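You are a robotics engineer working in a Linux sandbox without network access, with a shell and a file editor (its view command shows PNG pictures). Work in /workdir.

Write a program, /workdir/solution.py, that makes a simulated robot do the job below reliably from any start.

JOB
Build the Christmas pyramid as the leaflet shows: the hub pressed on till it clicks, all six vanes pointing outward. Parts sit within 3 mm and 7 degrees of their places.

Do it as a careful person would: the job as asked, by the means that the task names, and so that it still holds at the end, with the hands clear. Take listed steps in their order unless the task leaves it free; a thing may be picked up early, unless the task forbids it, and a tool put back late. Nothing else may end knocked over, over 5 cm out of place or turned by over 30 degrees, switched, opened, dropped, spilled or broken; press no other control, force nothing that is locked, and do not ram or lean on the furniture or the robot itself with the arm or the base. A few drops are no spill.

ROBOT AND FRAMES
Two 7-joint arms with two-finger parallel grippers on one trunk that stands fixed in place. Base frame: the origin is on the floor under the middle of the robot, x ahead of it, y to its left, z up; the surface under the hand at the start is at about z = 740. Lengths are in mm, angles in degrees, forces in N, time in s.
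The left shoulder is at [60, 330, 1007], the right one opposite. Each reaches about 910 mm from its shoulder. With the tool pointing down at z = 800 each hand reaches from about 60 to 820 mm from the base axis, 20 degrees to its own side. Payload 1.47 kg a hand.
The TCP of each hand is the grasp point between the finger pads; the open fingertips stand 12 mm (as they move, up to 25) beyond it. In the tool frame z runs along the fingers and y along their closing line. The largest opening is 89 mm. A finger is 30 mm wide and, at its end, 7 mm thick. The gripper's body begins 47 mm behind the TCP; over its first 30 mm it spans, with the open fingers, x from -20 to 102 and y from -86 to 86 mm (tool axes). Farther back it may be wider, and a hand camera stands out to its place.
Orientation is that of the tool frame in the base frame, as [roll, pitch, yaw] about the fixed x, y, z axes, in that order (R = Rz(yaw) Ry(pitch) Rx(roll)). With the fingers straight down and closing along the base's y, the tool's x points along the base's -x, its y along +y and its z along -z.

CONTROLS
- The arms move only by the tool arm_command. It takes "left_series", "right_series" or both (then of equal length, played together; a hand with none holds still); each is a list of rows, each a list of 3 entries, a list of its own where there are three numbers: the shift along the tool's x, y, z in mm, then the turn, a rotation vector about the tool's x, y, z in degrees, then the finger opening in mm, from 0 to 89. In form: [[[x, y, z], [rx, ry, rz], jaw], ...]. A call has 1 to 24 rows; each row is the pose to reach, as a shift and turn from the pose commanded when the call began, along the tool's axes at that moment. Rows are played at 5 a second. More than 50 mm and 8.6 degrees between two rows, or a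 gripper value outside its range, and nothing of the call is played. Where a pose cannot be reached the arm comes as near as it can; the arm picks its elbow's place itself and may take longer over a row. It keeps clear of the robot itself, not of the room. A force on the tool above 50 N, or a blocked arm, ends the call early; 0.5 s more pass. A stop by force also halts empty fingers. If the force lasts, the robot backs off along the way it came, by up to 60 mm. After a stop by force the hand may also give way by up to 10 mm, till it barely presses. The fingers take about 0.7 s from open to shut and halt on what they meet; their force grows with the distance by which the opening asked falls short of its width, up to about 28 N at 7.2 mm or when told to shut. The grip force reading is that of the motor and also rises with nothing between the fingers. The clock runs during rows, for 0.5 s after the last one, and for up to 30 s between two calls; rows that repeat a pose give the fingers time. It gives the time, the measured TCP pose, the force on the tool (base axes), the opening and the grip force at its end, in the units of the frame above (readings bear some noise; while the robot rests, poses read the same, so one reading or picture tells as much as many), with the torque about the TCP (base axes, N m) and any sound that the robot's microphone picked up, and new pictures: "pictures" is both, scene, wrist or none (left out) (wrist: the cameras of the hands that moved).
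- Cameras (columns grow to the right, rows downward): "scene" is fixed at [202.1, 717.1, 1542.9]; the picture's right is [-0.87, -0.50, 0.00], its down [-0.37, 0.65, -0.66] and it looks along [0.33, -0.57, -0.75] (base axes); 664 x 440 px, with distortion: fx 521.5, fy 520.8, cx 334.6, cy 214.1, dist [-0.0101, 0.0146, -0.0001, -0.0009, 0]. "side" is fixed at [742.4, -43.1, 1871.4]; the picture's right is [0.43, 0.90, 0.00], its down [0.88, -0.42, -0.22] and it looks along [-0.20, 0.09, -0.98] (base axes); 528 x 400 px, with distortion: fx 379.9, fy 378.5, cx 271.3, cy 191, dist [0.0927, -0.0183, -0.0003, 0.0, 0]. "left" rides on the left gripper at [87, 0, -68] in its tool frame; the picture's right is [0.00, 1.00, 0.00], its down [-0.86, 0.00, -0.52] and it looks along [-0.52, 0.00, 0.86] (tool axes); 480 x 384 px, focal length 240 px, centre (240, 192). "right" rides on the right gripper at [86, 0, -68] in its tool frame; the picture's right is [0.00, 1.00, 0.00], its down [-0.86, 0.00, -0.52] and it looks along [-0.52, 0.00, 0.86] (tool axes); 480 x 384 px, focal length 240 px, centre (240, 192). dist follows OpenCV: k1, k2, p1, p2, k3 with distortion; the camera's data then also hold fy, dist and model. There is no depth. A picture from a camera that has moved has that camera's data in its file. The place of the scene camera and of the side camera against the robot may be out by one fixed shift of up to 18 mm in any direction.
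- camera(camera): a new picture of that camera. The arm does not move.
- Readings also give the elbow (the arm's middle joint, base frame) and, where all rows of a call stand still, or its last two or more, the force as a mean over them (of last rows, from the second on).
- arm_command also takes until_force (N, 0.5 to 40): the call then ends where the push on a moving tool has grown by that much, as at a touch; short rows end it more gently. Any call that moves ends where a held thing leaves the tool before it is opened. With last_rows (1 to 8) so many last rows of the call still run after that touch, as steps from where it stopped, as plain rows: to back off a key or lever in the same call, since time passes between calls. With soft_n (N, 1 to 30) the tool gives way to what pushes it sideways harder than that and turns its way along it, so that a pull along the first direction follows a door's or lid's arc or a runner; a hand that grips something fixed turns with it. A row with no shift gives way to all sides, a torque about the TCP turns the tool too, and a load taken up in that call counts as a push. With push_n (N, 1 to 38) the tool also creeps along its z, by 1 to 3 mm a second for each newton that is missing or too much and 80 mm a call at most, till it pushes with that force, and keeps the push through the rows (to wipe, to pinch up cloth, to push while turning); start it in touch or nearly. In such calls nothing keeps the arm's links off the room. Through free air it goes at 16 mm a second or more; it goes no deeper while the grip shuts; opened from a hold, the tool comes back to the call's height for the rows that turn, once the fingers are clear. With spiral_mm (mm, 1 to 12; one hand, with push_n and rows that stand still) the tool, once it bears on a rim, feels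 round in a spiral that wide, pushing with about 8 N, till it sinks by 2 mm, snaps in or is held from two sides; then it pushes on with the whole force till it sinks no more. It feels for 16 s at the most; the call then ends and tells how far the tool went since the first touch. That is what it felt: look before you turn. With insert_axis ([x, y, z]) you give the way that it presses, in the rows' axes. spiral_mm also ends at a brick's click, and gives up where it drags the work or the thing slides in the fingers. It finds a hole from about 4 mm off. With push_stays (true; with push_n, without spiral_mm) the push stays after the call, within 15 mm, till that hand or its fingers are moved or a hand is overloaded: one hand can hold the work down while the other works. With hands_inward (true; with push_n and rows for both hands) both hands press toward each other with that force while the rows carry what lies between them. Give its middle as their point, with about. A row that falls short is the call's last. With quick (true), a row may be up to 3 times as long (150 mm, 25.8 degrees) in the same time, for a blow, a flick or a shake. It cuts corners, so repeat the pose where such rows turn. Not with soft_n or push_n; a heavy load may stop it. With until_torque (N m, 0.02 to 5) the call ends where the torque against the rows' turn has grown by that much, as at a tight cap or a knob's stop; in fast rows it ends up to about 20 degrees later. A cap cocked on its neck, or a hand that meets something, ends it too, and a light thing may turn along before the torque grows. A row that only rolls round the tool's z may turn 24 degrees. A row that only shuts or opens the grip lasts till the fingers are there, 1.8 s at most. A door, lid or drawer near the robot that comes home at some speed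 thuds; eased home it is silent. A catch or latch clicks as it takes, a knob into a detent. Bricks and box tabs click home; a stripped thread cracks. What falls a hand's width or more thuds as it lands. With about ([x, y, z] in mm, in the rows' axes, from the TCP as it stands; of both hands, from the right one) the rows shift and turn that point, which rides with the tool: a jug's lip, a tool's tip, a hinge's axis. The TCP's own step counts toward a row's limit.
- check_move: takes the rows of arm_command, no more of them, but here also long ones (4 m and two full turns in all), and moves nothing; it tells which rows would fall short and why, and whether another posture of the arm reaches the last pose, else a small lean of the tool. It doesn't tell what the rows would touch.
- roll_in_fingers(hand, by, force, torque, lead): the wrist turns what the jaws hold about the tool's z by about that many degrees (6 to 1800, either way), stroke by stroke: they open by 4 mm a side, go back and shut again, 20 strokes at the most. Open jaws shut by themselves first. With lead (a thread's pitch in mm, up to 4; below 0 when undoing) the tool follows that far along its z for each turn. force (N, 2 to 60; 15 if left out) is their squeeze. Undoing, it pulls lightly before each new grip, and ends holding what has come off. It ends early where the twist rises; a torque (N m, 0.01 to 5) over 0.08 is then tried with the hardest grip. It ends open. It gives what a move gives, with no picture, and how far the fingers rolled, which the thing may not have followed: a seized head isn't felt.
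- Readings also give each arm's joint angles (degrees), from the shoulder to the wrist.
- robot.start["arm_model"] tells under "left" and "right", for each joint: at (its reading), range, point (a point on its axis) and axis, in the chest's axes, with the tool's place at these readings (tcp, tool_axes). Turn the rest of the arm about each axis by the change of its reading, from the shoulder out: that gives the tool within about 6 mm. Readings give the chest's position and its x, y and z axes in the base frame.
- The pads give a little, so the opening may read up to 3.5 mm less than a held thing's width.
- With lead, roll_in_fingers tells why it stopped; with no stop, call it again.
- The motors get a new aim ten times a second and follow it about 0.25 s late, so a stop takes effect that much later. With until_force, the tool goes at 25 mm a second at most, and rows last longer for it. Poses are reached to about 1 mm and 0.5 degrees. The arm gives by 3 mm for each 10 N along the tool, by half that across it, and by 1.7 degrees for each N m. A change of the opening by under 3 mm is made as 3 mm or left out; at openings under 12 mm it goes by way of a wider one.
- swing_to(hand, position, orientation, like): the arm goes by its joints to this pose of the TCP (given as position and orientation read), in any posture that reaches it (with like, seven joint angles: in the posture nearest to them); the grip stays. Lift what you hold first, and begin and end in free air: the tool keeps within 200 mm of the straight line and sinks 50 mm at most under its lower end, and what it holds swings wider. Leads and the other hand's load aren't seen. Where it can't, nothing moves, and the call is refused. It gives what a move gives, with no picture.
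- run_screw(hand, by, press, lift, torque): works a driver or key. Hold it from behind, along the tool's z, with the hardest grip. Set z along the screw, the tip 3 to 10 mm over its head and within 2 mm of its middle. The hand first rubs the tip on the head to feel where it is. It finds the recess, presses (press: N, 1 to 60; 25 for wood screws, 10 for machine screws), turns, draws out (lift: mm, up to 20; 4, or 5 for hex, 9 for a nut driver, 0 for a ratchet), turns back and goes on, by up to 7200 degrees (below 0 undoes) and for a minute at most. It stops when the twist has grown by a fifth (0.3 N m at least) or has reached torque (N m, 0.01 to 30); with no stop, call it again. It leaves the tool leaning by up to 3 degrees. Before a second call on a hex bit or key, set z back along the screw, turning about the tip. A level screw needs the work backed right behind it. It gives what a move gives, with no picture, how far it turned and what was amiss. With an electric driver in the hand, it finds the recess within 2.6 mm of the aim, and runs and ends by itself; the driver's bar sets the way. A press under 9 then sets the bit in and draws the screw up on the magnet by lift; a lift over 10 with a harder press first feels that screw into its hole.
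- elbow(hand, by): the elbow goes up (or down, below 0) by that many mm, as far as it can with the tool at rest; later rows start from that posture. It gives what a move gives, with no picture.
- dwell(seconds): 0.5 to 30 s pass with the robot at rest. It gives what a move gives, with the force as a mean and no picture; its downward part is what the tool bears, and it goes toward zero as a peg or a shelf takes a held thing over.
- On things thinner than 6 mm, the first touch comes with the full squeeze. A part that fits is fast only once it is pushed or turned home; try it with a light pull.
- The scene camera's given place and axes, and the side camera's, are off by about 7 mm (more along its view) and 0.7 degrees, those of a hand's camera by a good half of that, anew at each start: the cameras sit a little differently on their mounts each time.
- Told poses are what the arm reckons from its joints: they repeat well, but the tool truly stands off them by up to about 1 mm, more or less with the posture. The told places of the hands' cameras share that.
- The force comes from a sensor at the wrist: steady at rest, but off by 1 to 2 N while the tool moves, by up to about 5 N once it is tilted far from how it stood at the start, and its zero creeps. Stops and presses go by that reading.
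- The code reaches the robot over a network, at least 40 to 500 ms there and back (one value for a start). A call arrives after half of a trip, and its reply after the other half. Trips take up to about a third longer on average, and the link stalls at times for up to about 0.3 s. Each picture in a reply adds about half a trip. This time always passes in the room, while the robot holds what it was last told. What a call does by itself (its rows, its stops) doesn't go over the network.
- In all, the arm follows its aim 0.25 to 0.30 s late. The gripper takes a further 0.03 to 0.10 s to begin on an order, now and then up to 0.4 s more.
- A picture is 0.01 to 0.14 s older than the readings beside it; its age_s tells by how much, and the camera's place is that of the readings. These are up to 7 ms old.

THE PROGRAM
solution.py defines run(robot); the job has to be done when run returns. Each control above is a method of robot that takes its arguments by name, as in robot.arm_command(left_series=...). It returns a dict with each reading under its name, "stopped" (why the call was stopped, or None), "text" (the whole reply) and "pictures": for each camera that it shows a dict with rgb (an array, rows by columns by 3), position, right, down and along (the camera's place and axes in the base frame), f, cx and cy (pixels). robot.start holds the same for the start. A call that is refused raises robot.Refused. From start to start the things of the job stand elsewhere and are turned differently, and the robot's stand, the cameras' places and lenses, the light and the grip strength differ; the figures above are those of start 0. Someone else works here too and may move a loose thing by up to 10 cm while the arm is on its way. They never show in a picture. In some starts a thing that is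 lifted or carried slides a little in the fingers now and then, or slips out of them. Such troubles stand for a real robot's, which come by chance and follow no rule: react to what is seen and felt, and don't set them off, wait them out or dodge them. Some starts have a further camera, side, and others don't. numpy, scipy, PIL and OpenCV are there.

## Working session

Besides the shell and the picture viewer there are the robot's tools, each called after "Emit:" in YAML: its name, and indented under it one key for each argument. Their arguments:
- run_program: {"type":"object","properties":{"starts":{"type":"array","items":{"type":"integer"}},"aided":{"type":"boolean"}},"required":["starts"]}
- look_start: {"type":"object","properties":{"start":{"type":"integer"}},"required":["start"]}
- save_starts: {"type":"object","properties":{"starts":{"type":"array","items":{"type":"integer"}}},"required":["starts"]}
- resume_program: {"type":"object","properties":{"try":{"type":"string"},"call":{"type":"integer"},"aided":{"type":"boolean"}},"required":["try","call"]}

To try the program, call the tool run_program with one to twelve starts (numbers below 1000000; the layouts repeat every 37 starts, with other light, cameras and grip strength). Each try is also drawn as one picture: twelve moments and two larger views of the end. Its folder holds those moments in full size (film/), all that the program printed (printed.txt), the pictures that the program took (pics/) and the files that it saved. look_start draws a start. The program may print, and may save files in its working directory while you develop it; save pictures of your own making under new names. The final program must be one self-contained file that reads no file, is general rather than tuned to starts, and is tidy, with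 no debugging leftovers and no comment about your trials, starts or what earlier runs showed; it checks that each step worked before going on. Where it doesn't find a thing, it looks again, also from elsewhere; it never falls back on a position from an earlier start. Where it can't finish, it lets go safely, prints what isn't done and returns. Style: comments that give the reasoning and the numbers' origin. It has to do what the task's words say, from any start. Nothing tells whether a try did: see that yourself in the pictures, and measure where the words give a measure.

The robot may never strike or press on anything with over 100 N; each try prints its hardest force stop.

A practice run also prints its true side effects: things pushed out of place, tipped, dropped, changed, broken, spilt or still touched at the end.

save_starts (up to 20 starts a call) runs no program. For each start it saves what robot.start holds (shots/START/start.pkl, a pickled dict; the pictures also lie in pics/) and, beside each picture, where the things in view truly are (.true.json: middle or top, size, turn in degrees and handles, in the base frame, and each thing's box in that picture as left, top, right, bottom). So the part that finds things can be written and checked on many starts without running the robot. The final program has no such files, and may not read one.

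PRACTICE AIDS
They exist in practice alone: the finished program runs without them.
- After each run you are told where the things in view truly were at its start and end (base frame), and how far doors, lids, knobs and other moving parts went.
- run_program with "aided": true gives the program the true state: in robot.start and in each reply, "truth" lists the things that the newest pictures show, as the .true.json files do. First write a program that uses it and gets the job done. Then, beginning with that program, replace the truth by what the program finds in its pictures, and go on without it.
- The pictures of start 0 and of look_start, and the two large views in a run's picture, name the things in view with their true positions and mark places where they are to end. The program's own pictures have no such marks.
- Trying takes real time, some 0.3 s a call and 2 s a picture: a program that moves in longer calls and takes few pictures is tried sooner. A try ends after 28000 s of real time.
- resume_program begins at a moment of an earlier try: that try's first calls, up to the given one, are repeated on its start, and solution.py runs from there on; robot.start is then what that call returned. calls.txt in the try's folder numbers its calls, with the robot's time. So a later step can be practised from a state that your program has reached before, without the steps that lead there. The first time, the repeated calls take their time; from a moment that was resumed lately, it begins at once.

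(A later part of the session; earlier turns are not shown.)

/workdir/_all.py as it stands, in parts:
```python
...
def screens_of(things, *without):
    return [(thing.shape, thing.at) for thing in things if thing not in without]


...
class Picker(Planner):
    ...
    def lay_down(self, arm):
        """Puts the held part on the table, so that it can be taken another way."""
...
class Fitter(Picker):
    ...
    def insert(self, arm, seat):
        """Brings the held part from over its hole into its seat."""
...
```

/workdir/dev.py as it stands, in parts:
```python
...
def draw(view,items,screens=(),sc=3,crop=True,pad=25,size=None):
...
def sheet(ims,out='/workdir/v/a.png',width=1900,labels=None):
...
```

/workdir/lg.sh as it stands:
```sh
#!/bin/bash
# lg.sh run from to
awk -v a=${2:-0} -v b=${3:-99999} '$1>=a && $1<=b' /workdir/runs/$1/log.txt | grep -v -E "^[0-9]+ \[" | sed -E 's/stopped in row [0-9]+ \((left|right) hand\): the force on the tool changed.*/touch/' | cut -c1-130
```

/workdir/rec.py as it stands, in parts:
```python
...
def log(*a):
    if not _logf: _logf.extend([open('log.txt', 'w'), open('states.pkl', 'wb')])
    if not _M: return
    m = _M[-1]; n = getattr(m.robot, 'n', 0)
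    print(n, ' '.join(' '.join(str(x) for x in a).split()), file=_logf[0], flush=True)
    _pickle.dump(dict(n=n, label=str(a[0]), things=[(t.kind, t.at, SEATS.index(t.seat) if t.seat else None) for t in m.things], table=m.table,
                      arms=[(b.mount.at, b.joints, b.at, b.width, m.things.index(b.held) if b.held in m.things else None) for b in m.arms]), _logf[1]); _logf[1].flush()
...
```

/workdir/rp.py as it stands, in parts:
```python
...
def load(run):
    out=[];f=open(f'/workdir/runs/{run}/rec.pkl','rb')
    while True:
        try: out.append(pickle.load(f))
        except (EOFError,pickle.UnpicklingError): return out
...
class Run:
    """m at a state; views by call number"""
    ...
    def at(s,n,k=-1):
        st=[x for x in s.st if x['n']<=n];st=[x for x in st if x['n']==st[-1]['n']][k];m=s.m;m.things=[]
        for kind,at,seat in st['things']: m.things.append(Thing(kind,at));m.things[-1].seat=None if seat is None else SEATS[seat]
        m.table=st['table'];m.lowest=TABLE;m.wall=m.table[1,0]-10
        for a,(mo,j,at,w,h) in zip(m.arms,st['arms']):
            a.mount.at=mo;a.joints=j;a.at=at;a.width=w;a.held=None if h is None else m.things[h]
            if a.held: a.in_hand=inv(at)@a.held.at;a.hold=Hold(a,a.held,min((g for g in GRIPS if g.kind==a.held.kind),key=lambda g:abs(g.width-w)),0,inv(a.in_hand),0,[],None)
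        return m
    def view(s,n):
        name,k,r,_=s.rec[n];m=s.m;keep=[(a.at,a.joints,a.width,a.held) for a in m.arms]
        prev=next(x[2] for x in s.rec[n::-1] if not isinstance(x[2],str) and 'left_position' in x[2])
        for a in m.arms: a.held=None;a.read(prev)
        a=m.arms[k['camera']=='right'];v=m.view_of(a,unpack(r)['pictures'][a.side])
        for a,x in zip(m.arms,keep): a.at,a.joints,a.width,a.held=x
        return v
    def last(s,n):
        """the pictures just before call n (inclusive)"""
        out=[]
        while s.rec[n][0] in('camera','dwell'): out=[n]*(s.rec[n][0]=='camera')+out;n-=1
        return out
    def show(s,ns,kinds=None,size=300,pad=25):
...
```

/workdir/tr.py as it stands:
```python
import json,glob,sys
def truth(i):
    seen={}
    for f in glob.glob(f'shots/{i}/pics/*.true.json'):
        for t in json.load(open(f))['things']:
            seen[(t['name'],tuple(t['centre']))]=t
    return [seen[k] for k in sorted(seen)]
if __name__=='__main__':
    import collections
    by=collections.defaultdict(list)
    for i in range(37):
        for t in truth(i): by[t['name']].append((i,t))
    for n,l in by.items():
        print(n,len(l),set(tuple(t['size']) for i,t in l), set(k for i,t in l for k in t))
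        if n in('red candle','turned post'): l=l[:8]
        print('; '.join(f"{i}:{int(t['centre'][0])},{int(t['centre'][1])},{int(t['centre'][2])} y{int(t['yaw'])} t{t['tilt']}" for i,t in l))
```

Emit:
run_program:
  starts: [9,2,22,4,5,7]

```text
start 9: the program ran to its end; ended at 1062 s after 776 calls; force stops 0; side effects: pyramid hub is still touched; picture: runs/013_start9/film.png
truly, at the start (base frame, mm): pyramid base middle [485.0, 157.0, 760.0], turned -7.0 degrees; platter spindle middle [583.0, 531.0, 833.0], turned -68.0 degrees; little fir middle [352.0, 454.0, 770.0], turned -156.0 degrees; little fir middle [352.0, 346.0, 770.0], turned -116.0 degrees; little fir middle [654.0, 212.0, 770.0], turned -59.0 degrees; turned post middle [546.0, 410.0, 822.0], turned -81.0 degrees; turned post middle [556.0, 351.0, 822.0], turned -81.0 degrees; red bridge bar middle [330.0, 128.0, 748.0], turned 79.0 degrees; red candle middle [428.0, 452.0, 781.0], turned -81.0 degrees; red candle middle [438.0, 392.0, 781.0], turned -81.0 degrees; red candle middle [447.0, 333.0, 781.0], turned -81.0 degrees; red candle middle [482.0, 460.0, 781.0], turned -81.0 degrees; wooden vane middle [690.0, 100.0, 749.0], turned 85.0 degrees; wooden vane middle [379.0, -215.0, 749.0], turned 149.0 degrees; wooden vane middle [479.0, -97.0, 760.0], turned -33.0 degrees; wooden vane middle [434.0, -298.0, 749.0], turned 76.0 degrees
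truly, at the end (base frame, mm): pyramid base middle [485.0, 157.0, 760.0], turned -7.0 degrees; platter spindle middle [538.0, 390.0, 952.0], turned -99.0 degrees; little fir middle [560.0, 389.0, 907.0], turned -141.0 degrees; little fir middle [508.0, 370.0, 918.0], turned -175.0 degrees; little fir middle [553.0, 345.0, 943.0], turned -53.0 degrees; turned post middle [411.0, 165.0, 824.0], turned -85.0 degrees; turned post middle [558.0, 148.0, 824.0], turned -85.0 degrees; red bridge bar middle [536.0, 415.0, 981.0], turned -31.0 degrees; red candle middle [414.0, 100.0, 802.0], turned 150.0 degrees; red candle middle [429.0, 227.0, 802.0], turned -26.0 degrees; red candle middle [541.0, 86.0, 802.0], turned -167.0 degrees; red candle middle [556.0, 213.0, 802.0], turned -131.0 degrees; wooden vane middle [690.0, 100.0, 749.0], turned 85.0 degrees; wooden vane middle [379.0, -215.0, 749.0], turned 149.0 degrees; wooden vane middle [479.0, -97.0, 760.0], turned -33.0 degrees; wooden vane middle [434.0, -298.0, 749.0], turned 76.0 degrees
6 seated; 9 mishaps

start 2: the program ran to its end; ended at 3511 s after 2245 calls; force stops 0; side effects: pyramid bridge is still touched; picture: runs/013_start2/film.png
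truly, at the start (base frame, mm): pyramid base middle [538.0, -6.0, 760.0], turned 158.0 degrees; platter spindle middle [644.0, 280.0, 833.0], turned 78.0 degrees; little fir middle [357.0, -134.0, 770.0], turned -145.0 degrees; little fir middle [347.0, 374.0, 770.0], turned -14.0 degrees; little fir middle [710.0, 190.0, 770.0], turned -10.0 degrees; turned post middle [483.0, 236.0, 822.0], turned -95.0 degrees; turned post middle [478.0, 176.0, 822.0], turned -95.0 degrees; red bridge bar middle [328.0, 32.0, 748.0], turned -64.0 degrees; red candle middle [379.0, 305.0, 781.0], turned -95.0 degrees; red candle middle [374.0, 245.0, 781.0], turned -95.0 degrees; red candle middle [368.0, 185.0, 781.0], turned -95.0 degrees; red candle middle [434.0, 300.0, 781.0], turned -95.0 degrees; wooden vane middle [453.0, -257.0, 768.0], turned -90.0 degrees; wooden vane middle [676.0, -417.0, 749.0], turned -171.0 degrees; wooden vane middle [583.0, -257.0, 768.0], turned -90.0 degrees; wooden vane middle [347.0, -404.0, 749.0], turned -136.0 degrees
truly, at the end (base frame, mm): pyramid base middle [570.0, -117.0, 777.0], turned 180.0 degrees; platter spindle middle [570.0, -140.0, 853.0], turned 55.0 degrees; little fir middle [597.0, -147.0, 811.0], turned -22.0 degrees; little fir middle [550.0, -98.0, 816.0], turned -173.0 degrees; little fir middle [572.0, -98.0, 826.0], turned -21.0 degrees; turned post middle [495.0, -135.0, 839.0], turned -78.0 degrees; turned post middle [644.0, -135.0, 839.0], turned -78.0 degrees; red bridge bar middle [569.0, -140.0, 917.0], turned -176.0 degrees; red candle middle [379.0, 305.0, 781.0], turned -95.0 degrees; red candle middle [374.0, 245.0, 781.0], turned -95.0 degrees; red candle middle [368.0, 185.0, 781.0], turned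 -95.0 degrees; red candle middle [434.0, 300.0, 781.0], turned -95.0 degrees; wooden vane middle [453.0, -263.0, 768.0], turned -90.0 degrees; wooden vane middle [676.0, -417.0, 749.0], turned -171.0 degrees; wooden vane middle [583.0, -263.0, 768.0], turned -90.0 degrees; wooden vane middle [347.0, -404.0, 749.0], turned -136.0 degrees
6 seated; 9 mishaps

start 22: the program ran to its end; ended at 2017 s after 1256 calls; force stops 0; side effects: pyramid bridge is still touched; picture: runs/013_start22/film.png
truly, at the start (base frame, mm): pyramid base middle [491.0, -101.0, 760.0], turned 140.0 degrees; platter spindle middle [546.0, 166.0, 838.0], turned -92.0 degrees; little fir middle [271.0, 209.0, 770.0], turned 22.0 degrees; little fir middle [224.0, -66.0, 770.0], turned -60.0 degrees; little fir middle [394.0, 351.0, 770.0], turned 9.0 degrees; turned post middle [459.0, 169.0, 822.0], turned -92.0 degrees; turned post middle [457.0, 109.0, 822.0], turned -92.0 degrees; red bridge bar middle [311.0, -47.0, 748.0], turned -100.0 degrees; red candle middle [351.0, 232.0, 781.0], turned -92.0 degrees; red candle middle [349.0, 172.0, 781.0], turned -92.0 degrees; red candle middle [347.0, 112.0, 781.0], turned -92.0 degrees; red candle middle [406.0, 230.0, 781.0], turned -92.0 degrees; wooden vane middle [703.0, -366.0, 749.0], turned -29.0 degrees; wooden vane middle [266.0, -384.0, 749.0], turned -51.0 degrees; wooden vane middle [533.0, -307.0, 768.0], turned -90.0 degrees; wooden vane middle [403.0, -437.0, 768.0], turned -90.0 degrees
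truly, at the end (base frame, mm): pyramid base middle [518.0, -72.0, 762.0], turned 146.0 degrees; platter spindle middle [522.0, -67.0, 840.0], turned 22.0 degrees; little fir middle [533.0, -99.0, 804.0], turned -68.0 degrees; little fir middle [540.0, -43.0, 800.0], turned -64.0 degrees; little fir middle [487.0, -64.0, 804.0], turned 168.0 degrees; turned post middle [457.0, -30.0, 826.0], turned -71.0 degrees; turned post middle [580.0, -113.0, 826.0], turned -79.0 degrees; red bridge bar middle [526.0, -62.0, 912.0], turned 147.0 degrees; red candle middle [351.0, 232.0, 781.0], turned -92.0 degrees; red candle middle [349.0, 172.0, 781.0], turned -92.0 degrees; red candle middle [347.0, 112.0, 781.0], turned -92.0 degrees; red candle middle [406.0, 230.0, 781.0], turned -92.0 degrees; wooden vane middle [703.0, -366.0, 749.0], turned -29.0 degrees; wooden vane middle [266.0, -384.0, 749.0], turned -51.0 degrees; wooden vane middle [533.0, -307.0, 768.0], turned -90.0 degrees; wooden vane middle [403.0, -437.0, 768.0], turned -90.0 degrees
6 seated; 9 mishaps

start 4: the program ran to its end; ended at 1070 s after 804 calls; force stops 0; side effects: pyramid hub is still touched; picture: runs/013_start4/film.png
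truly, at the start (base frame, mm): pyramid base middle [660.0, -16.0, 760.0], turned -13.0 degrees; platter spindle middle [707.0, 204.0, 838.0], turned -89.0 degrees; little fir middle [546.0, 376.0, 770.0], turned -33.0 degrees; little fir middle [471.0, 325.0, 770.0], turned -147.0 degrees; little fir middle [811.0, 241.0, 770.0], turned -77.0 degrees; turned post middle [620.0, 202.0, 822.0], turned -89.0 degrees; turned post middle [621.0, 142.0, 822.0], turned -89.0 degrees; red bridge bar middle [471.0, -29.0, 748.0], turned 87.0 degrees; red candle middle [508.0, 260.0, 781.0], turned -89.0 degrees; red candle middle [510.0, 200.0, 781.0], turned -89.0 degrees; red candle middle [511.0, 140.0, 781.0], turned -89.0 degrees; red candle middle [563.0, 261.0, 781.0], turned -89.0 degrees; wooden vane middle [439.0, -313.0, 749.0], turned 96.0 degrees; wooden vane middle [744.0, -302.0, 760.0], turned -170.0 degrees; wooden vane middle [918.0, -332.0, 749.0], turned -45.0 degrees; wooden vane middle [541.0, -264.0, 749.0], turned 75.0 degrees
truly, at the end (base frame, mm): pyramid base middle [698.0, -20.0, 760.0], turned -29.0 degrees; platter spindle middle [633.0, -363.0, 938.0], turned -125.0 degrees; little fir middle [665.0, -332.0, 915.0], turned -37.0 degrees; little fir middle [636.0, -374.0, 888.0], turned -137.0 degrees; little fir middle [608.0, -329.0, 910.0], turned -144.0 degrees; turned post middle [633.0, 15.0, 824.0], turned -124.0 degrees; turned post middle [763.0, -56.0, 824.0], turned -107.0 degrees; red bridge bar middle [630.0, -382.0, 970.0], turned -88.0 degrees; red candle middle [611.0, -46.0, 802.0], turned -130.0 degrees; red candle middle [672.0, 67.0, 802.0], turned 100.0 degrees; red candle middle [723.0, -107.0, 802.0], turned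 -119.0 degrees; red candle middle [785.0, 5.0, 802.0], turned -157.0 degrees; wooden vane middle [439.0, -313.0, 749.0], turned 96.0 degrees; wooden vane middle [744.0, -302.0, 760.0], turned -170.0 degrees; wooden vane middle [918.0, -332.0, 749.0], turned -45.0 degrees; wooden vane middle [541.0, -264.0, 749.0], turned 75.0 degrees
6 seated; 9 mishaps

start 5: the program ran to its end; ended at 438 s after 292 calls; force stops 0; side effects: none; picture: runs/013_start5/film.png
truly, at the start (base frame, mm): pyramid base middle [627.0, -30.0, 760.0], turned -21.0 degrees; platter spindle middle [582.0, 393.0, 833.0], turned 81.0 degrees; little fir middle [477.0, 379.0, 770.0], turned 152.0 degrees; little fir middle [816.0, 230.0, 770.0], turned -2.0 degrees; little fir middle [623.0, 270.0, 780.0], turned -90.0 degrees; turned post middle [623.0, 210.0, 822.0], turned -90.0 degrees; turned post middle [623.0, 150.0, 822.0], turned -90.0 degrees; red bridge bar middle [438.0, 13.0, 748.0], turned -95.0 degrees; red candle middle [513.0, 270.0, 781.0], turned -90.0 degrees; red candle middle [513.0, 210.0, 781.0], turned -90.0 degrees; red candle middle [513.0, 150.0, 781.0], turned -90.0 degrees; red candle middle [568.0, 270.0, 781.0], turned -90.0 degrees; wooden vane middle [579.0, -192.0, 749.0], turned -10.0 degrees; wooden vane middle [753.0, -262.0, 760.0], turned -175.0 degrees; wooden vane middle [479.0, -345.0, 749.0], turned -132.0 degrees; wooden vane middle [577.0, -321.0, 760.0], turned 29.0 degrees
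truly, at the end (base frame, mm): pyramid base middle [627.0, -30.0, 760.0], turned -21.0 degrees; platter spindle middle [627.0, -30.0, 839.0], turned -81.0 degrees; little fir middle [477.0, 379.0, 770.0], turned 152.0 degrees; little fir middle [816.0, 230.0, 770.0], turned -2.0 degrees; little fir middle [623.0, 270.0, 780.0], turned -90.0 degrees; turned post middle [623.0, 210.0, 822.0], turned -90.0 degrees; turned post middle [623.0, 150.0, 822.0], turned -90.0 degrees; red bridge bar middle [438.0, 13.0, 748.0], turned -95.0 degrees; red candle middle [513.0, 270.0, 781.0], turned -90.0 degrees; red candle middle [513.0, 210.0, 781.0], turned -90.0 degrees; red candle middle [513.0, 150.0, 781.0], turned -90.0 degrees; red candle middle [568.0, 270.0, 781.0], turned -90.0 degrees; wooden vane middle [579.0, -192.0, 749.0], turned -10.0 degrees; wooden vane middle [753.0, -262.0, 760.0], turned -175.0 degrees; wooden vane middle [479.0, -345.0, 749.0], turned -132.0 degrees; wooden vane middle [577.0, -321.0, 760.0], turned 29.0 degrees
1 seated; 9 mishaps

start 7: the program ran to its end; ended at 1343 s after 1191 calls; force stops 0; side effects: pyramid bridge is still touched; picture: runs/013_start7/film.png
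truly, at the start (base frame, mm): pyramid base middle [602.0, 112.0, 760.0], turned -86.0 degrees; platter spindle middle [687.0, 509.0, 833.0], turned -122.0 degrees; little fir middle [422.0, 470.0, 770.0], turned 168.0 degrees; little fir middle [605.0, 261.0, 770.0], turned -75.0 degrees; little fir middle [755.0, 202.0, 770.0], turned -31.0 degrees; turned post middle [637.0, 394.0, 822.0], turned -91.0 degrees; turned post middle [636.0, 334.0, 822.0], turned -91.0 degrees; red bridge bar middle [396.0, 333.0, 748.0], turned 102.0 degrees; red candle middle [527.0, 455.0, 781.0], turned -91.0 degrees; red candle middle [527.0, 395.0, 781.0], turned -91.0 degrees; red candle middle [526.0, 335.0, 781.0], turned -91.0 degrees; red candle middle [582.0, 454.0, 781.0], turned -91.0 degrees; wooden vane middle [840.0, -202.0, 749.0], turned 112.0 degrees; wooden vane middle [461.0, 184.0, 749.0], turned -63.0 degrees; wooden vane middle [527.0, -59.0, 759.0], turned -157.0 degrees; wooden vane middle [421.0, -152.0, 749.0], turned 148.0 degrees
truly, at the end (base frame, mm): pyramid base middle [603.0, 113.0, 760.0], turned -86.0 degrees; platter spindle middle [603.0, 115.0, 839.0], turned -143.0 degrees; little fir middle [583.0, 140.0, 801.0], turned -83.0 degrees; little fir middle [591.0, 84.0, 802.0], turned -135.0 degrees; little fir middle [636.0, 118.0, 801.0], turned -114.0 degrees; turned post middle [598.0, 187.0, 824.0], turned -104.0 degrees; turned post middle [608.0, 39.0, 824.0], turned -129.0 degrees; red bridge bar middle [604.0, 117.0, 913.0], turned 94.0 degrees; red candle middle [527.0, 455.0, 781.0], turned -91.0 degrees; red candle middle [527.0, 395.0, 781.0], turned -91.0 degrees; red candle middle [582.0, 454.0, 781.0], turned -91.0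 degrees; wooden vane middle [840.0, -202.0, 749.0], turned 112.0 degrees; wooden vane middle [461.0, 184.0, 749.0], turned -63.0 degrees; wooden vane middle [527.0, -59.0, 759.0], turned -157.0 degrees; wooden vane middle [421.0, -152.0, 749.0], turned 148.0 degrees; wooden vane middle [618.0, -237.0, 768.0], turned -90.0 degrees
6 seated; 9 mishaps
```

```bash
cd /workdir && cat > ov.sh <<'E'
#!/bin/bash
# overview of a run: steps and mishaps
for r in "$@"; do echo "== $r"; grep -E "^[0-9]+ (spindle|fir|post|bar|candle|hub|vane) t=|MISHAP|SLID|lower to|lay_down|seated merit" runs/$r/log.txt | sed -E 's/^([0-9]+) (spindle|fir|post|bar|candle|hub|vane) t=.*(=>).*/\1:\2=>/; s/^([0-9]+) (spindle|fir|post|bar|candle|hub|vane) t=.*/\1:\2/; s/.*lower to.*/./; s/.*SLID.*/S/; s/.*seated merit ([0-9.]+).*/(\1)/; s/^([0-9]+) MISHAP (the )?/\1![/; s/(\![^|]*)$/\1]/; s/.*lay_down.*/LAY/' | tr '\n' ' ' | sed -E 's/\. /./g' | cut -c1-${W:-700}; echo; done
E
chmod +x ov.sh; ./ov.sh 013_start{9,2,22,4,5,7}
```

```text
== 013_start9
33:spindle .(0.95) 76:fir .(0.85) 117:fir .(0.84) 159:fir .(0.85) 205:post .(0.92) 249:post 254![post is not where it was] 267:post .(0.91) 310:bar ...(0.90) 375:candle .(0.81) 417:candle .(0.84) 460:candle .(0.83) 502:candle .(0.79) 540:hub ....S 600![hub has slid in the fingers] S 610![something is no longer where it was] S 650![fir is not to be found] 676![spindle is not to be found] 701![spindle is not to be found] 726![spindle is not to be found] 751![spindle is not to be found] 776![spindle is not to be found] 

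== 013_start2
33:spindle .(0.87) 66:fir .(0.67) 110:fir .(0.62) 158:fir .(0.79) 201:post .(0.87) 242:post .S 273![post has slid in the fingers] ..(0.79) 298:bar ................459![bar does not find its hole] LAY 470:bar 476![something is no longer where it was] 490:bar ...............646![bar does not find its hole] .................802![bar does not find its hole] ...........910![bar does not find its hole] LAY LAY LAY LAY LAY LAY LAY LAY LAY LAY LAY LAY LAY LAY LAY LAY LAY LAY LAY LAY LAY LAY LAY LAY LAY LAY LAY LAY LAY LAY LAY LAY LAY LAY LAY LAY LAY LAY LAY LAY LAY LAY LAY LAY LAY LAY LAY LAY 1918:bar ...........2029![bar does not find its hole] ...........2137![bar does not find its hole] LAY 2148:

== 013_start22
33:spindle .(0.94) 77:fir 78![left arm finds no clear way] 78:fir .(0.86) 122:fir .(0.87) 168:fir ...(0.83) 224:post .(0.91) 271:post .(0.91) 315:bar ..........430![bar does not find its hole] LAY 441:bar ................606![bar does not find its hole] ...........713![bar does not find its hole] ...........820![bar does not find its hole] ...........927![bar does not find its hole] ...........1034![bar does not find its hole] ...........1141![bar does not find its hole] ............1256![bar does not find its hole] 

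== 013_start4
33:spindle .(0.95) 74:fir .(0.84) 126:fir .(0.64) 171:fir .(0.85) 213:post .(0.91) 259:post .(0.92) 303:bar ...(0.92) 366:candle S S .(0.70) 408:candle .(0.84) 454:candle .(0.86) 499:candle .(0.81) 544:hub ..S 586![hub has slid in the fingers] S S 608![spindle is not where it was] 654![spindle is not to be found] S 679![spindle is not to be found] 704![spindle is not to be found] 729![spindle is not to be found] 754![spindle is not to be found] 779![spindle is not to be found] 804![spindle is not to be found] 

== 013_start5
33:spindle .(0.95) 100![fir is not to be found] 124![fir is not to be found] 148![fir is not to be found] 172![fir is not to be found] 196![fir is not to be found] 220![fir is not to be found] 244![fir is not to be found] 268![fir is not to be found] 292![fir is not to be found] 

== 013_start7
33:spindle .(0.92) 74:fir .S (0.51) 116:fir .(0.71) 159:fir .(0.84) 202:post ..(0.91) 253:post 258![post is not where it was] 272:post .(0.88) 314:bar ...........442![bar does not find its hole] ...........549![bar does not find its hole] ...........656![bar does not find its hole] ...........763![bar does not find its hole] ...........870![bar does not find its hole] ...........977![bar does not find its hole] ...........1084![bar does not find its hole] ...........1191![bar does not find its hole] 
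```

```bash
cd /workdir && ./lg.sh 013_start9 540 600 | cut -c1-125; echo; ./lg.sh 013_start4 570 586 | cut -c1-125
```

```text
540 seated merit 0.79 [1.7 0.7 0.4] [ 0.5 -1.1 0. ]
540 hub t=694 cpu 69 0.5 lw64l-15t15(0.0,0.1)-lw64l-15t15(0.0,0.4) [370. -72. 764.] tilt 0
545 confirm hub merit 0.95 moved 1.1
548 confirm hub merit 0.94 moved 0.8
551 reach_in short 0.7 [ 0.8 0.3 -0.9]
552 pinch width 62.1 of 63.8 [ 0.9 0.3 -0.8]
556 held merit 0.96 [-0.2 -0. -0.1 0.1 -0.1 0.1] width 62.1
556 deliver 0.4 lw64l-15t15(0.0,0.0)-lw64l-15t15(0.0,0.4)
559 host [0.84 0.88] [-0.4 -0. -0.1 -0.4 0.1 -0.1] eye [ 151. -262. 83.]
566 work [0.88 0.89 0.96] unsure 0.14 0.80 slip [-0. -0. -0.2 0. -0. -0. ] h 37.3
566 line_up off [ 1.8 -0.1 11.3] [ 0.1 0.6 -1. ]
571 work [0.9 0.86 0.95] unsure 0.14 0.72 slip [-0. -0. -0.2 0.1 -0. 0. ] h 25.8
571 line_up off [ 0.1 -0. 5.3] [-0.2 -0.2 -0.1]
574 ! l touch
574 lower to -2.0 got 17.9 [ 0.7 0.5 -0.6]
577 work [0.91 0.85 0.96] unsure 0.13 0.69 slip [ 0. -0. -0.3 0. -0. -0. ] h 18.1
578 line_up off [-0.5 0. 1.8] [ 0.7 0.4 -0.5]
582 ! l touch
582 lower to -2.0 got 17.9 [ 0.6 0.6 -0.2]
585 work [0.94 0.85 0.96] unsure 0.13 0.71 slip [ 0. -0. -0.2 0.1 -0. -0. ] h 18.0
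586 line_up off [0.3 0.3 2. ] [-0.5 0.2 -0.8]
591 ! l touch
591 lower to -2.0 got 9.5 [0.9 0.3 0.4]
594 work [0.9 0.87 0.96] unsure 0.13 0.68 slip [ 0.1 -0. -0.3 0. -0. -0.1] h 9.4
597 lower to -15.0 got -12.9 [ 0.7 0.2 20.3]
600 SLID 0.07 -> 0.41 [ -0.3 -1.5 -10.4 0. -3. -0.2]
600 work [0.92 0.88 0.41] unsure 0.72 0.54 slip [ -0.3 -1.5 -10.4 0. -3. -0.2] h -0.7
600 MISHAP the hub has slid in the fingers

574 work [0.93 0.87 0.95] unsure 0.13 0.49 slip [ 0.1 0.1 0.2 -1.4 0.1 -5.8] h 25.7
574 line_up off [-0. 0.3 5.2] [ 0.3 0. -0.5]
577 ! r touch
577 lower to -2.0 got 9.8 [-0.1 -0.4 1.1]
580 work [0.9 0.86 0.94] unsure 0.13 0.84 slip [ 0.3 0.1 0.1 -1.5 0.1 -5.9] h 9.8
583 lower to -15.0 got -7.2 [-0.4 -1.1 21.6]
586 SLID 0.10 -> 0.56 [ 8.9 0.1 -10.4 -0.4 -21.5 -0.5]
586 work [0.93 0.81 0.56] unsure 0.42 0.56 slip [ 8.9 0.1 -10.4 -0.4 -21.5 -0.5] h 6.8
586 MISHAP the hub has slid in the fingers
```

```bash
cd /workdir && export OMP_NUM_THREADS=1 OPENBLAS_NUM_THREADS=1 && cat > /tmp/s1.py <<'E'
import sys; sys.path.insert(0,'/workdir')
from rp import *
ims=[];L=[]
for run,ns,c in (('013_start9',(594,600),597),('013_start4',(586,),583)):
    R=Run(run)
    r=R.rec[c][2];print([l[:100] for l in r['text'].split('\n') if not l.startswith(('left','right','chest'))], [k for k in r if not k.startswith(('left','right','chest'))])
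    a,b=R.show(ns,size=300,pad=30);ims+=a;L+=b
sheet(ims,labels=L,width=1900)
E
python /tmp/s1.py
```

```text
['t: 767.9'] ['stopped', 'text', 't', 'pictures']
['t: 731.5', 'heard: snap'] ['stopped', 'text', 't', 'heard', 'pictures']
```

View /workdir/v/a.png

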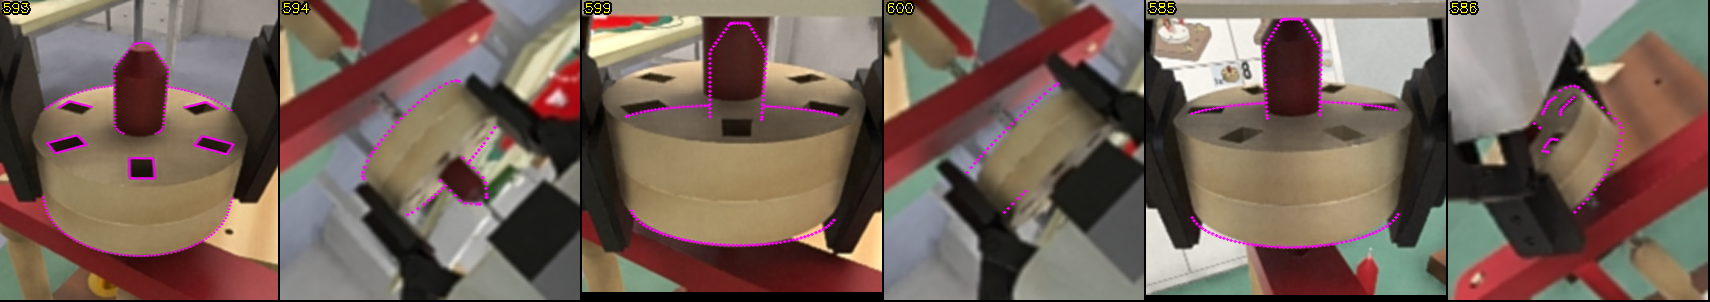

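```bash
cd /workdir && export OMP_NUM_THREADS=1 OPENBLAS_NUM_THREADS=1 && cat > /tmp/h1.py <<'E'
import sys; sys.path.insert(0,'/workdir')
from rp import *
for run in sys.argv[1:]:
    print(run,[(n,r['heard']) for n,(name,k,r,_) in enumerate(load(run)) if isinstance(r,dict) and r.get('heard')][:12])
E
python /tmp/h1.py 013_start9 013_start4 013_start2; ./lg.sh 013_start7 330 395 | grep -v touch | cut -c1-125;  ./lg.sh 013_start22 335 375 | grep -v touch | cut -c1-125
```

```text
013_start9 [(596, 'snap')]
013_start4 [(583, 'snap')]
013_start2 []
331 held merit 0.87 [-0.2 -0.1 0.4 -0.3 -0. 0.1] width 27.9
331 deliver 0.4 rw28l15t15(0.0,0.0)-rw28l15t15(0.0,0.4)
335 host [0.73 0.84 0.88 0.86] [-3.6 4.1 -3.7 -0.2 0.2 -0.1] eye [112. 195. 96.]
346 work [0.84 0.85 0.81 0.87 0.85] unsure 0.09 0.26 slip [-0.2 -0.1 0.3 -1.8 0.1 -0.3] h 68.1
346 line_up off [ 0.9 0.4 12.6] [ 1.5 0. -0.4]
351 work [0.84 0.85 0.82 0.88 0.85] unsure 0.10 0.17 slip [-0.2 -0.1 0.3 -1.7 0.1 -0.2] h 55.6
351 line_up off [ 0.3 -0.1 5.6] [-0. 0.1 0.1]
354 lower to 29.0 got 28.6 [-0.1 -0.4 -0.5]
357 work [0.86 0.84 0.83 0.91 0.86] unsure 0.11 0.16 slip [-0.2 -0.1 0.3 -1.5 0. -0.2] h 28.9
357 line_up off [ 3. -1.7 4.5] [-0.2 0.1 0.2]
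363 work [0.86 0.82 0.83 0.9 0.86] unsure 0.12 0.15 slip [-0.2 -0.1 0.3 -1. -0. -0.1] h 24.6
363 line_up off [-0.1 0.6 5.7] [-0.2 0. -0.1]
366 lower to -2.0 got 16.3 [ 0.4 -0.3 0.9]
369 work [0.86 0.79 0.82 0.88 0.89] unsure 0.11 0.16 slip [-0.3 -0.1 0.2 -1.3 0.1 -0.2] h 16.5
370 line_up off [ 0.2 -0.2 1.9] [ 0. 0.2 -0. ]
374 lower to -2.0 got 16.4 [-0.1 0. 0.5]
377 work [0.86 0.79 0.81 0.9 0.88] unsure 0.12 0.16 slip [-0.2 -0.1 0.2 -1.2 0.1 -0.2] h 16.4
378 line_up off [ 0.1 -0. 1.8] [-0.1 0.1 -0.1]
382 lower to -2.0 got 15.7 [ 0.1 -0.1 0.3]
385 work [0.85 0.77 0.8 0.89 0.89] unsure 0.12 0.16 slip [-0.2 -0.1 0.2 -1.2 -0. -0.2] h 16.3
386 line_up off [ 2.8 -0.4 1.1] [0. 0. 0.2]
390 lower to -2.0 got 16.4 [-0.2 -0.3 0.5]
393 work [0.84 0.78 0.79 0.91 0.88] unsure 0.12 0.16 slip [-0.2 -0.1 0.3 -1.1 -0.1 -0.2] h 16.4
394 line_up off [-1.1 -0.2 1.8] [-0.1 -0.1 -0.1]
335 held merit 0.84 [ 0.1 -0.2 -0. -1. 0.1 0.1] width 28.4
335 deliver 1.0 lw28l0t3(0.0,0.0)-lw28l0t1(0.0,1.0)
339 host [0.87 0.73 0.81 0.72] [-0.3 0.4 -0.5 0.1 0.2 -0.1] eye [ 49. -279. 174.]
339 review base support 0.90 length 675
346 work [0.94 0.76 0.83 0.71 0.86] unsure 0.12 0.28 slip [ 0.2 -0.2 -0.1 -1.8 0. 0.2] h 67.1
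346 line_up off [-0.1 -0. 11.6] [ 0.8 -0.1 -0.7]
351 work [0.94 0.77 0.84 0.75 0.85] unsure 0.12 0.16 slip [ 0.1 -0.2 -0.1 -1.6 0. 0.2] h 55.9
351 line_up off [0.2 0.3 5.9] [-0.4 -0.1 -0.2]
354 lower to 29.0 got 47.7 [-0.2 0.9 0.9]
357 work [0.94 0.78 0.84 0.75 0.83] unsure 0.12 0.15 slip [ 0.1 -0.2 -0. -1.3 0. 0.2] h 47.7
358 line_up off [-0.2 -0. 1.6] [-0.2 -0.1 -0.2]
362 lower to 29.0 got 47.6 [0.1 1.1 0.8]
365 work [0.94 0.78 0.86 0.75 0.86] unsure 0.12 0.15 slip [ 0.1 -0.2 -0.1 -1.4 0. 0.2] h 47.6
366 line_up off [-0.1 0.2 1.2] [0.4 0.4 0.3]
370 lower to 29.0 got 47.8 [0. 1.1 0.7]
373 work [0.94 0.77 0.84 0.75 0.84] unsure 0.12 0.15 slip [ 0.1 -0.2 -0.1 -1.4 0. 0.2] h 47.6
374 line_up off [1. 0.1 1.4] [-0.1 0.2 0.3]
```

```bash
cd /workdir && export OMP_NUM_THREADS=1 OPENBLAS_NUM_THREADS=1 && cat > /tmp/s1.py <<'E'
import sys; sys.path.insert(0,'/workdir')
from rp import *
ims=[];L=[]
for run,ns in (('013_start7',(363,369)),('013_start22',(357,))):
    R=Run(run)
    for n in ns:
        m=R.at(n);T=[t for t in m.things if t.kind in('bar','post','spindle')]
        for c in R.last(n):
            if (run,c) in(('013_start7',368),): continue
            v=R.view(c);im=draw(v,[(t.shape,t.at) for t in T],screens_of(m.things,*T),crop=False,sc=1.3);ims.append(im);L.append(c)
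sheet(ims,labels=L,width=1900)
E
python /tmp/s1.py
```

```text
(no output)
```

View /workdir/v/a.png

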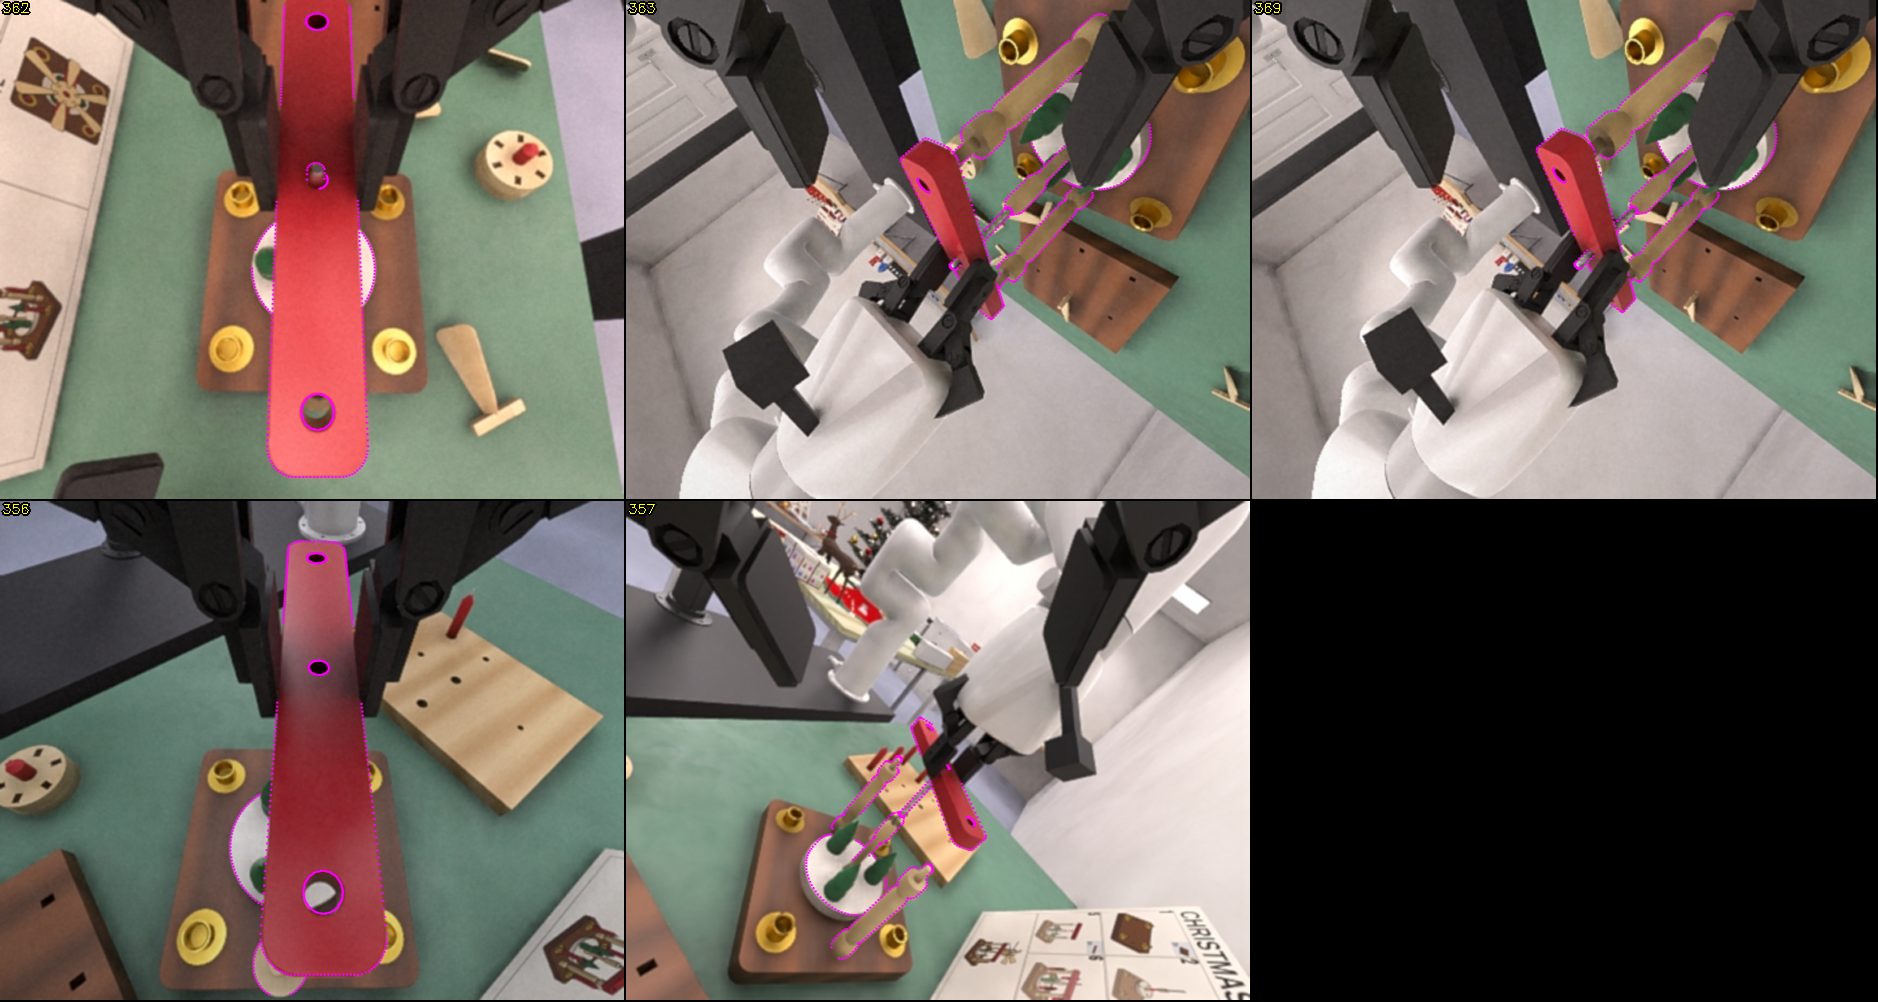

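```bash
cd /workdir && ./lg.sh 013_start2 315 660 | grep -E "lower|MISHAP|deliver|lay|host" | sed -E 's/lower to //' | awk '{printf "%s; ", $0}' | cut -c1-1500; echo; ./lg.sh 013_start2 905 945 | cut -c1-110 | grep -v touch; ./lg.sh 013_start9 249 256 | cut -c1-110
```

```text
315 deliver 0.4 lw28l-15t15(0.0,0.0)-lw28l-15t15(0.0,0.4); 318 host [0.87 0.82 0.82 0.78] [-0.9 0.8 -0.5 0.1 0.1 -0.1] eye [ 142. -245. 173.]; 333 29.0 got 46.2 [-0.3 -0.1 0.7]; 341 29.0 got 46.2 [-0.2 0.4 0.6]; 349 29.0 got 46.1 [0.2 0.2 0.5]; 357 29.0 got 46.2 [-0.1 0.1 0.4]; 365 29.0 got 46.0 [-0.1 0. 0.3]; 373 29.0 got 29.1 [ 0.1 0.2 -0.5]; 384 -2.0 got 23.2 [-2.7 5.9 3.4]; 391 -2.0 got 17.1 [-1.9 4.1 1.3]; 399 -2.0 got 15.2 [-2.6 3.6 1.3]; 407 -2.0 got 16.1 [-2.9 3.1 -0.7]; 415 -2.0 got 15.5 [-3. 3.2 1.2]; 423 -2.0 got 15.4 [-3.5 3.3 1.3]; 431 -2.0 got 15.9 [-3.8 3.2 1.4]; 439 -2.0 got 14.9 [-3.7 1.4 1.1]; 447 -2.0 got 17.0 [-3.9 2.5 1.1]; 455 -2.0 got 19.3 [-3.6 3.6 1.2]; 459 MISHAP the bar does not find its hole; 462 deliver None; 462 lay_down at [357. 22. 742.]; 476 MISHAP something is no longer where it was; 508 deliver 1.6 rw28l0t1(0.0,0.0)-rw28l0t0(0.0,1.6); 511 host [0.82 0.66 0.74 0.77] [-0.3 1.5 -0.9 0. -0. 0. ] eye [-49. 279. 174.]; 527 29.0 got 47.3 [0.5 0.2 0.3]; 535 29.0 got 47.5 [0.8 0.1 0.1]; 543 29.0 got 47.4 [0.9 0. 0.3]; 551 29.0 got 47.6 [0.7 0.1 0.2]; 559 29.0 got 29.3 [ 0.7 0. -0.9]; 570 -2.0 got 15.7 [ 0.8 0.5 -0.1]; 578 -2.0 got 16.1 [0.8 0.1 0.6]; 586 -2.0 got 16.3 [0.5 0.1 0.3]; 594 -2.0 got 15.9 [ 0.6 0.2 -0.5]; 602 -2.0 got 16.4 [ 0.4 0.3 -0.1]; 610 -2.0 got 16.8 [0.5 0.1 0.5]; 618 -2.0 got 16.0 [ 0.8 0.1 -0.5]; 626 -2.0 got 16.4 [0.8 0. 0. ]; 634 -2.0 got 16.6 [ 0.5 0. -0.1]; 642 -2.0 got 16.7 [ 0.4 -0.2 -0.3]; 646 MISHAP the bar does not find

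906 lower to -2.0 got 16.1 [ 1.1 -2.8 -0.4]
909 work [0.85 0.78 0.73 0.78 0.88] unsure 0.12 0.17 slip [ 0.1 0. -0.8 1. -2.2 0.1] h 16.2
910 MISHAP the bar does not find its hole
913 held merit 0.87 [ 0.1 -0. -0.9 -0. -2.2 0. ] width 27.9
913 deliver None
913 lay_down at [357. -13. 742.]
917 held merit 0.90 [-0. -0. -0.7 0. -2.3 0. ] width 27.9
928 confirm bar merit 0.90 moved 3.1
931 confirm bar merit 0.97 moved 2.0
934 reach_in short 0.9 [ 0.5 0.3 -0.3]
935 pinch width 27.9 of 28.0 [ 0.4 0.3 -0.3]
939 held merit 0.82 [ 0.2 -0.2 0. 0.4 -0.3 0.2] width 27.9
939 deliver None
939 lay_down at [357. -13. 742.]
942 held merit 0.79 [ 0.2 -0.2 0.1 0.3 -0.4 0.1] width 27.9
249 seated merit 0.92 [ 0.3 0.1 -0.3] [ 0. 0. -0.]
249 post t=324 cpu 37 0.9 lw21l15t15(0.0,0.1)-lw21l15t15(0.0,0.8) [547. 410. 822.] tilt 0
254 confirm post merit 0.32 moved 0.5
254 MISHAP the post is not where it was
254 search ['post']
```

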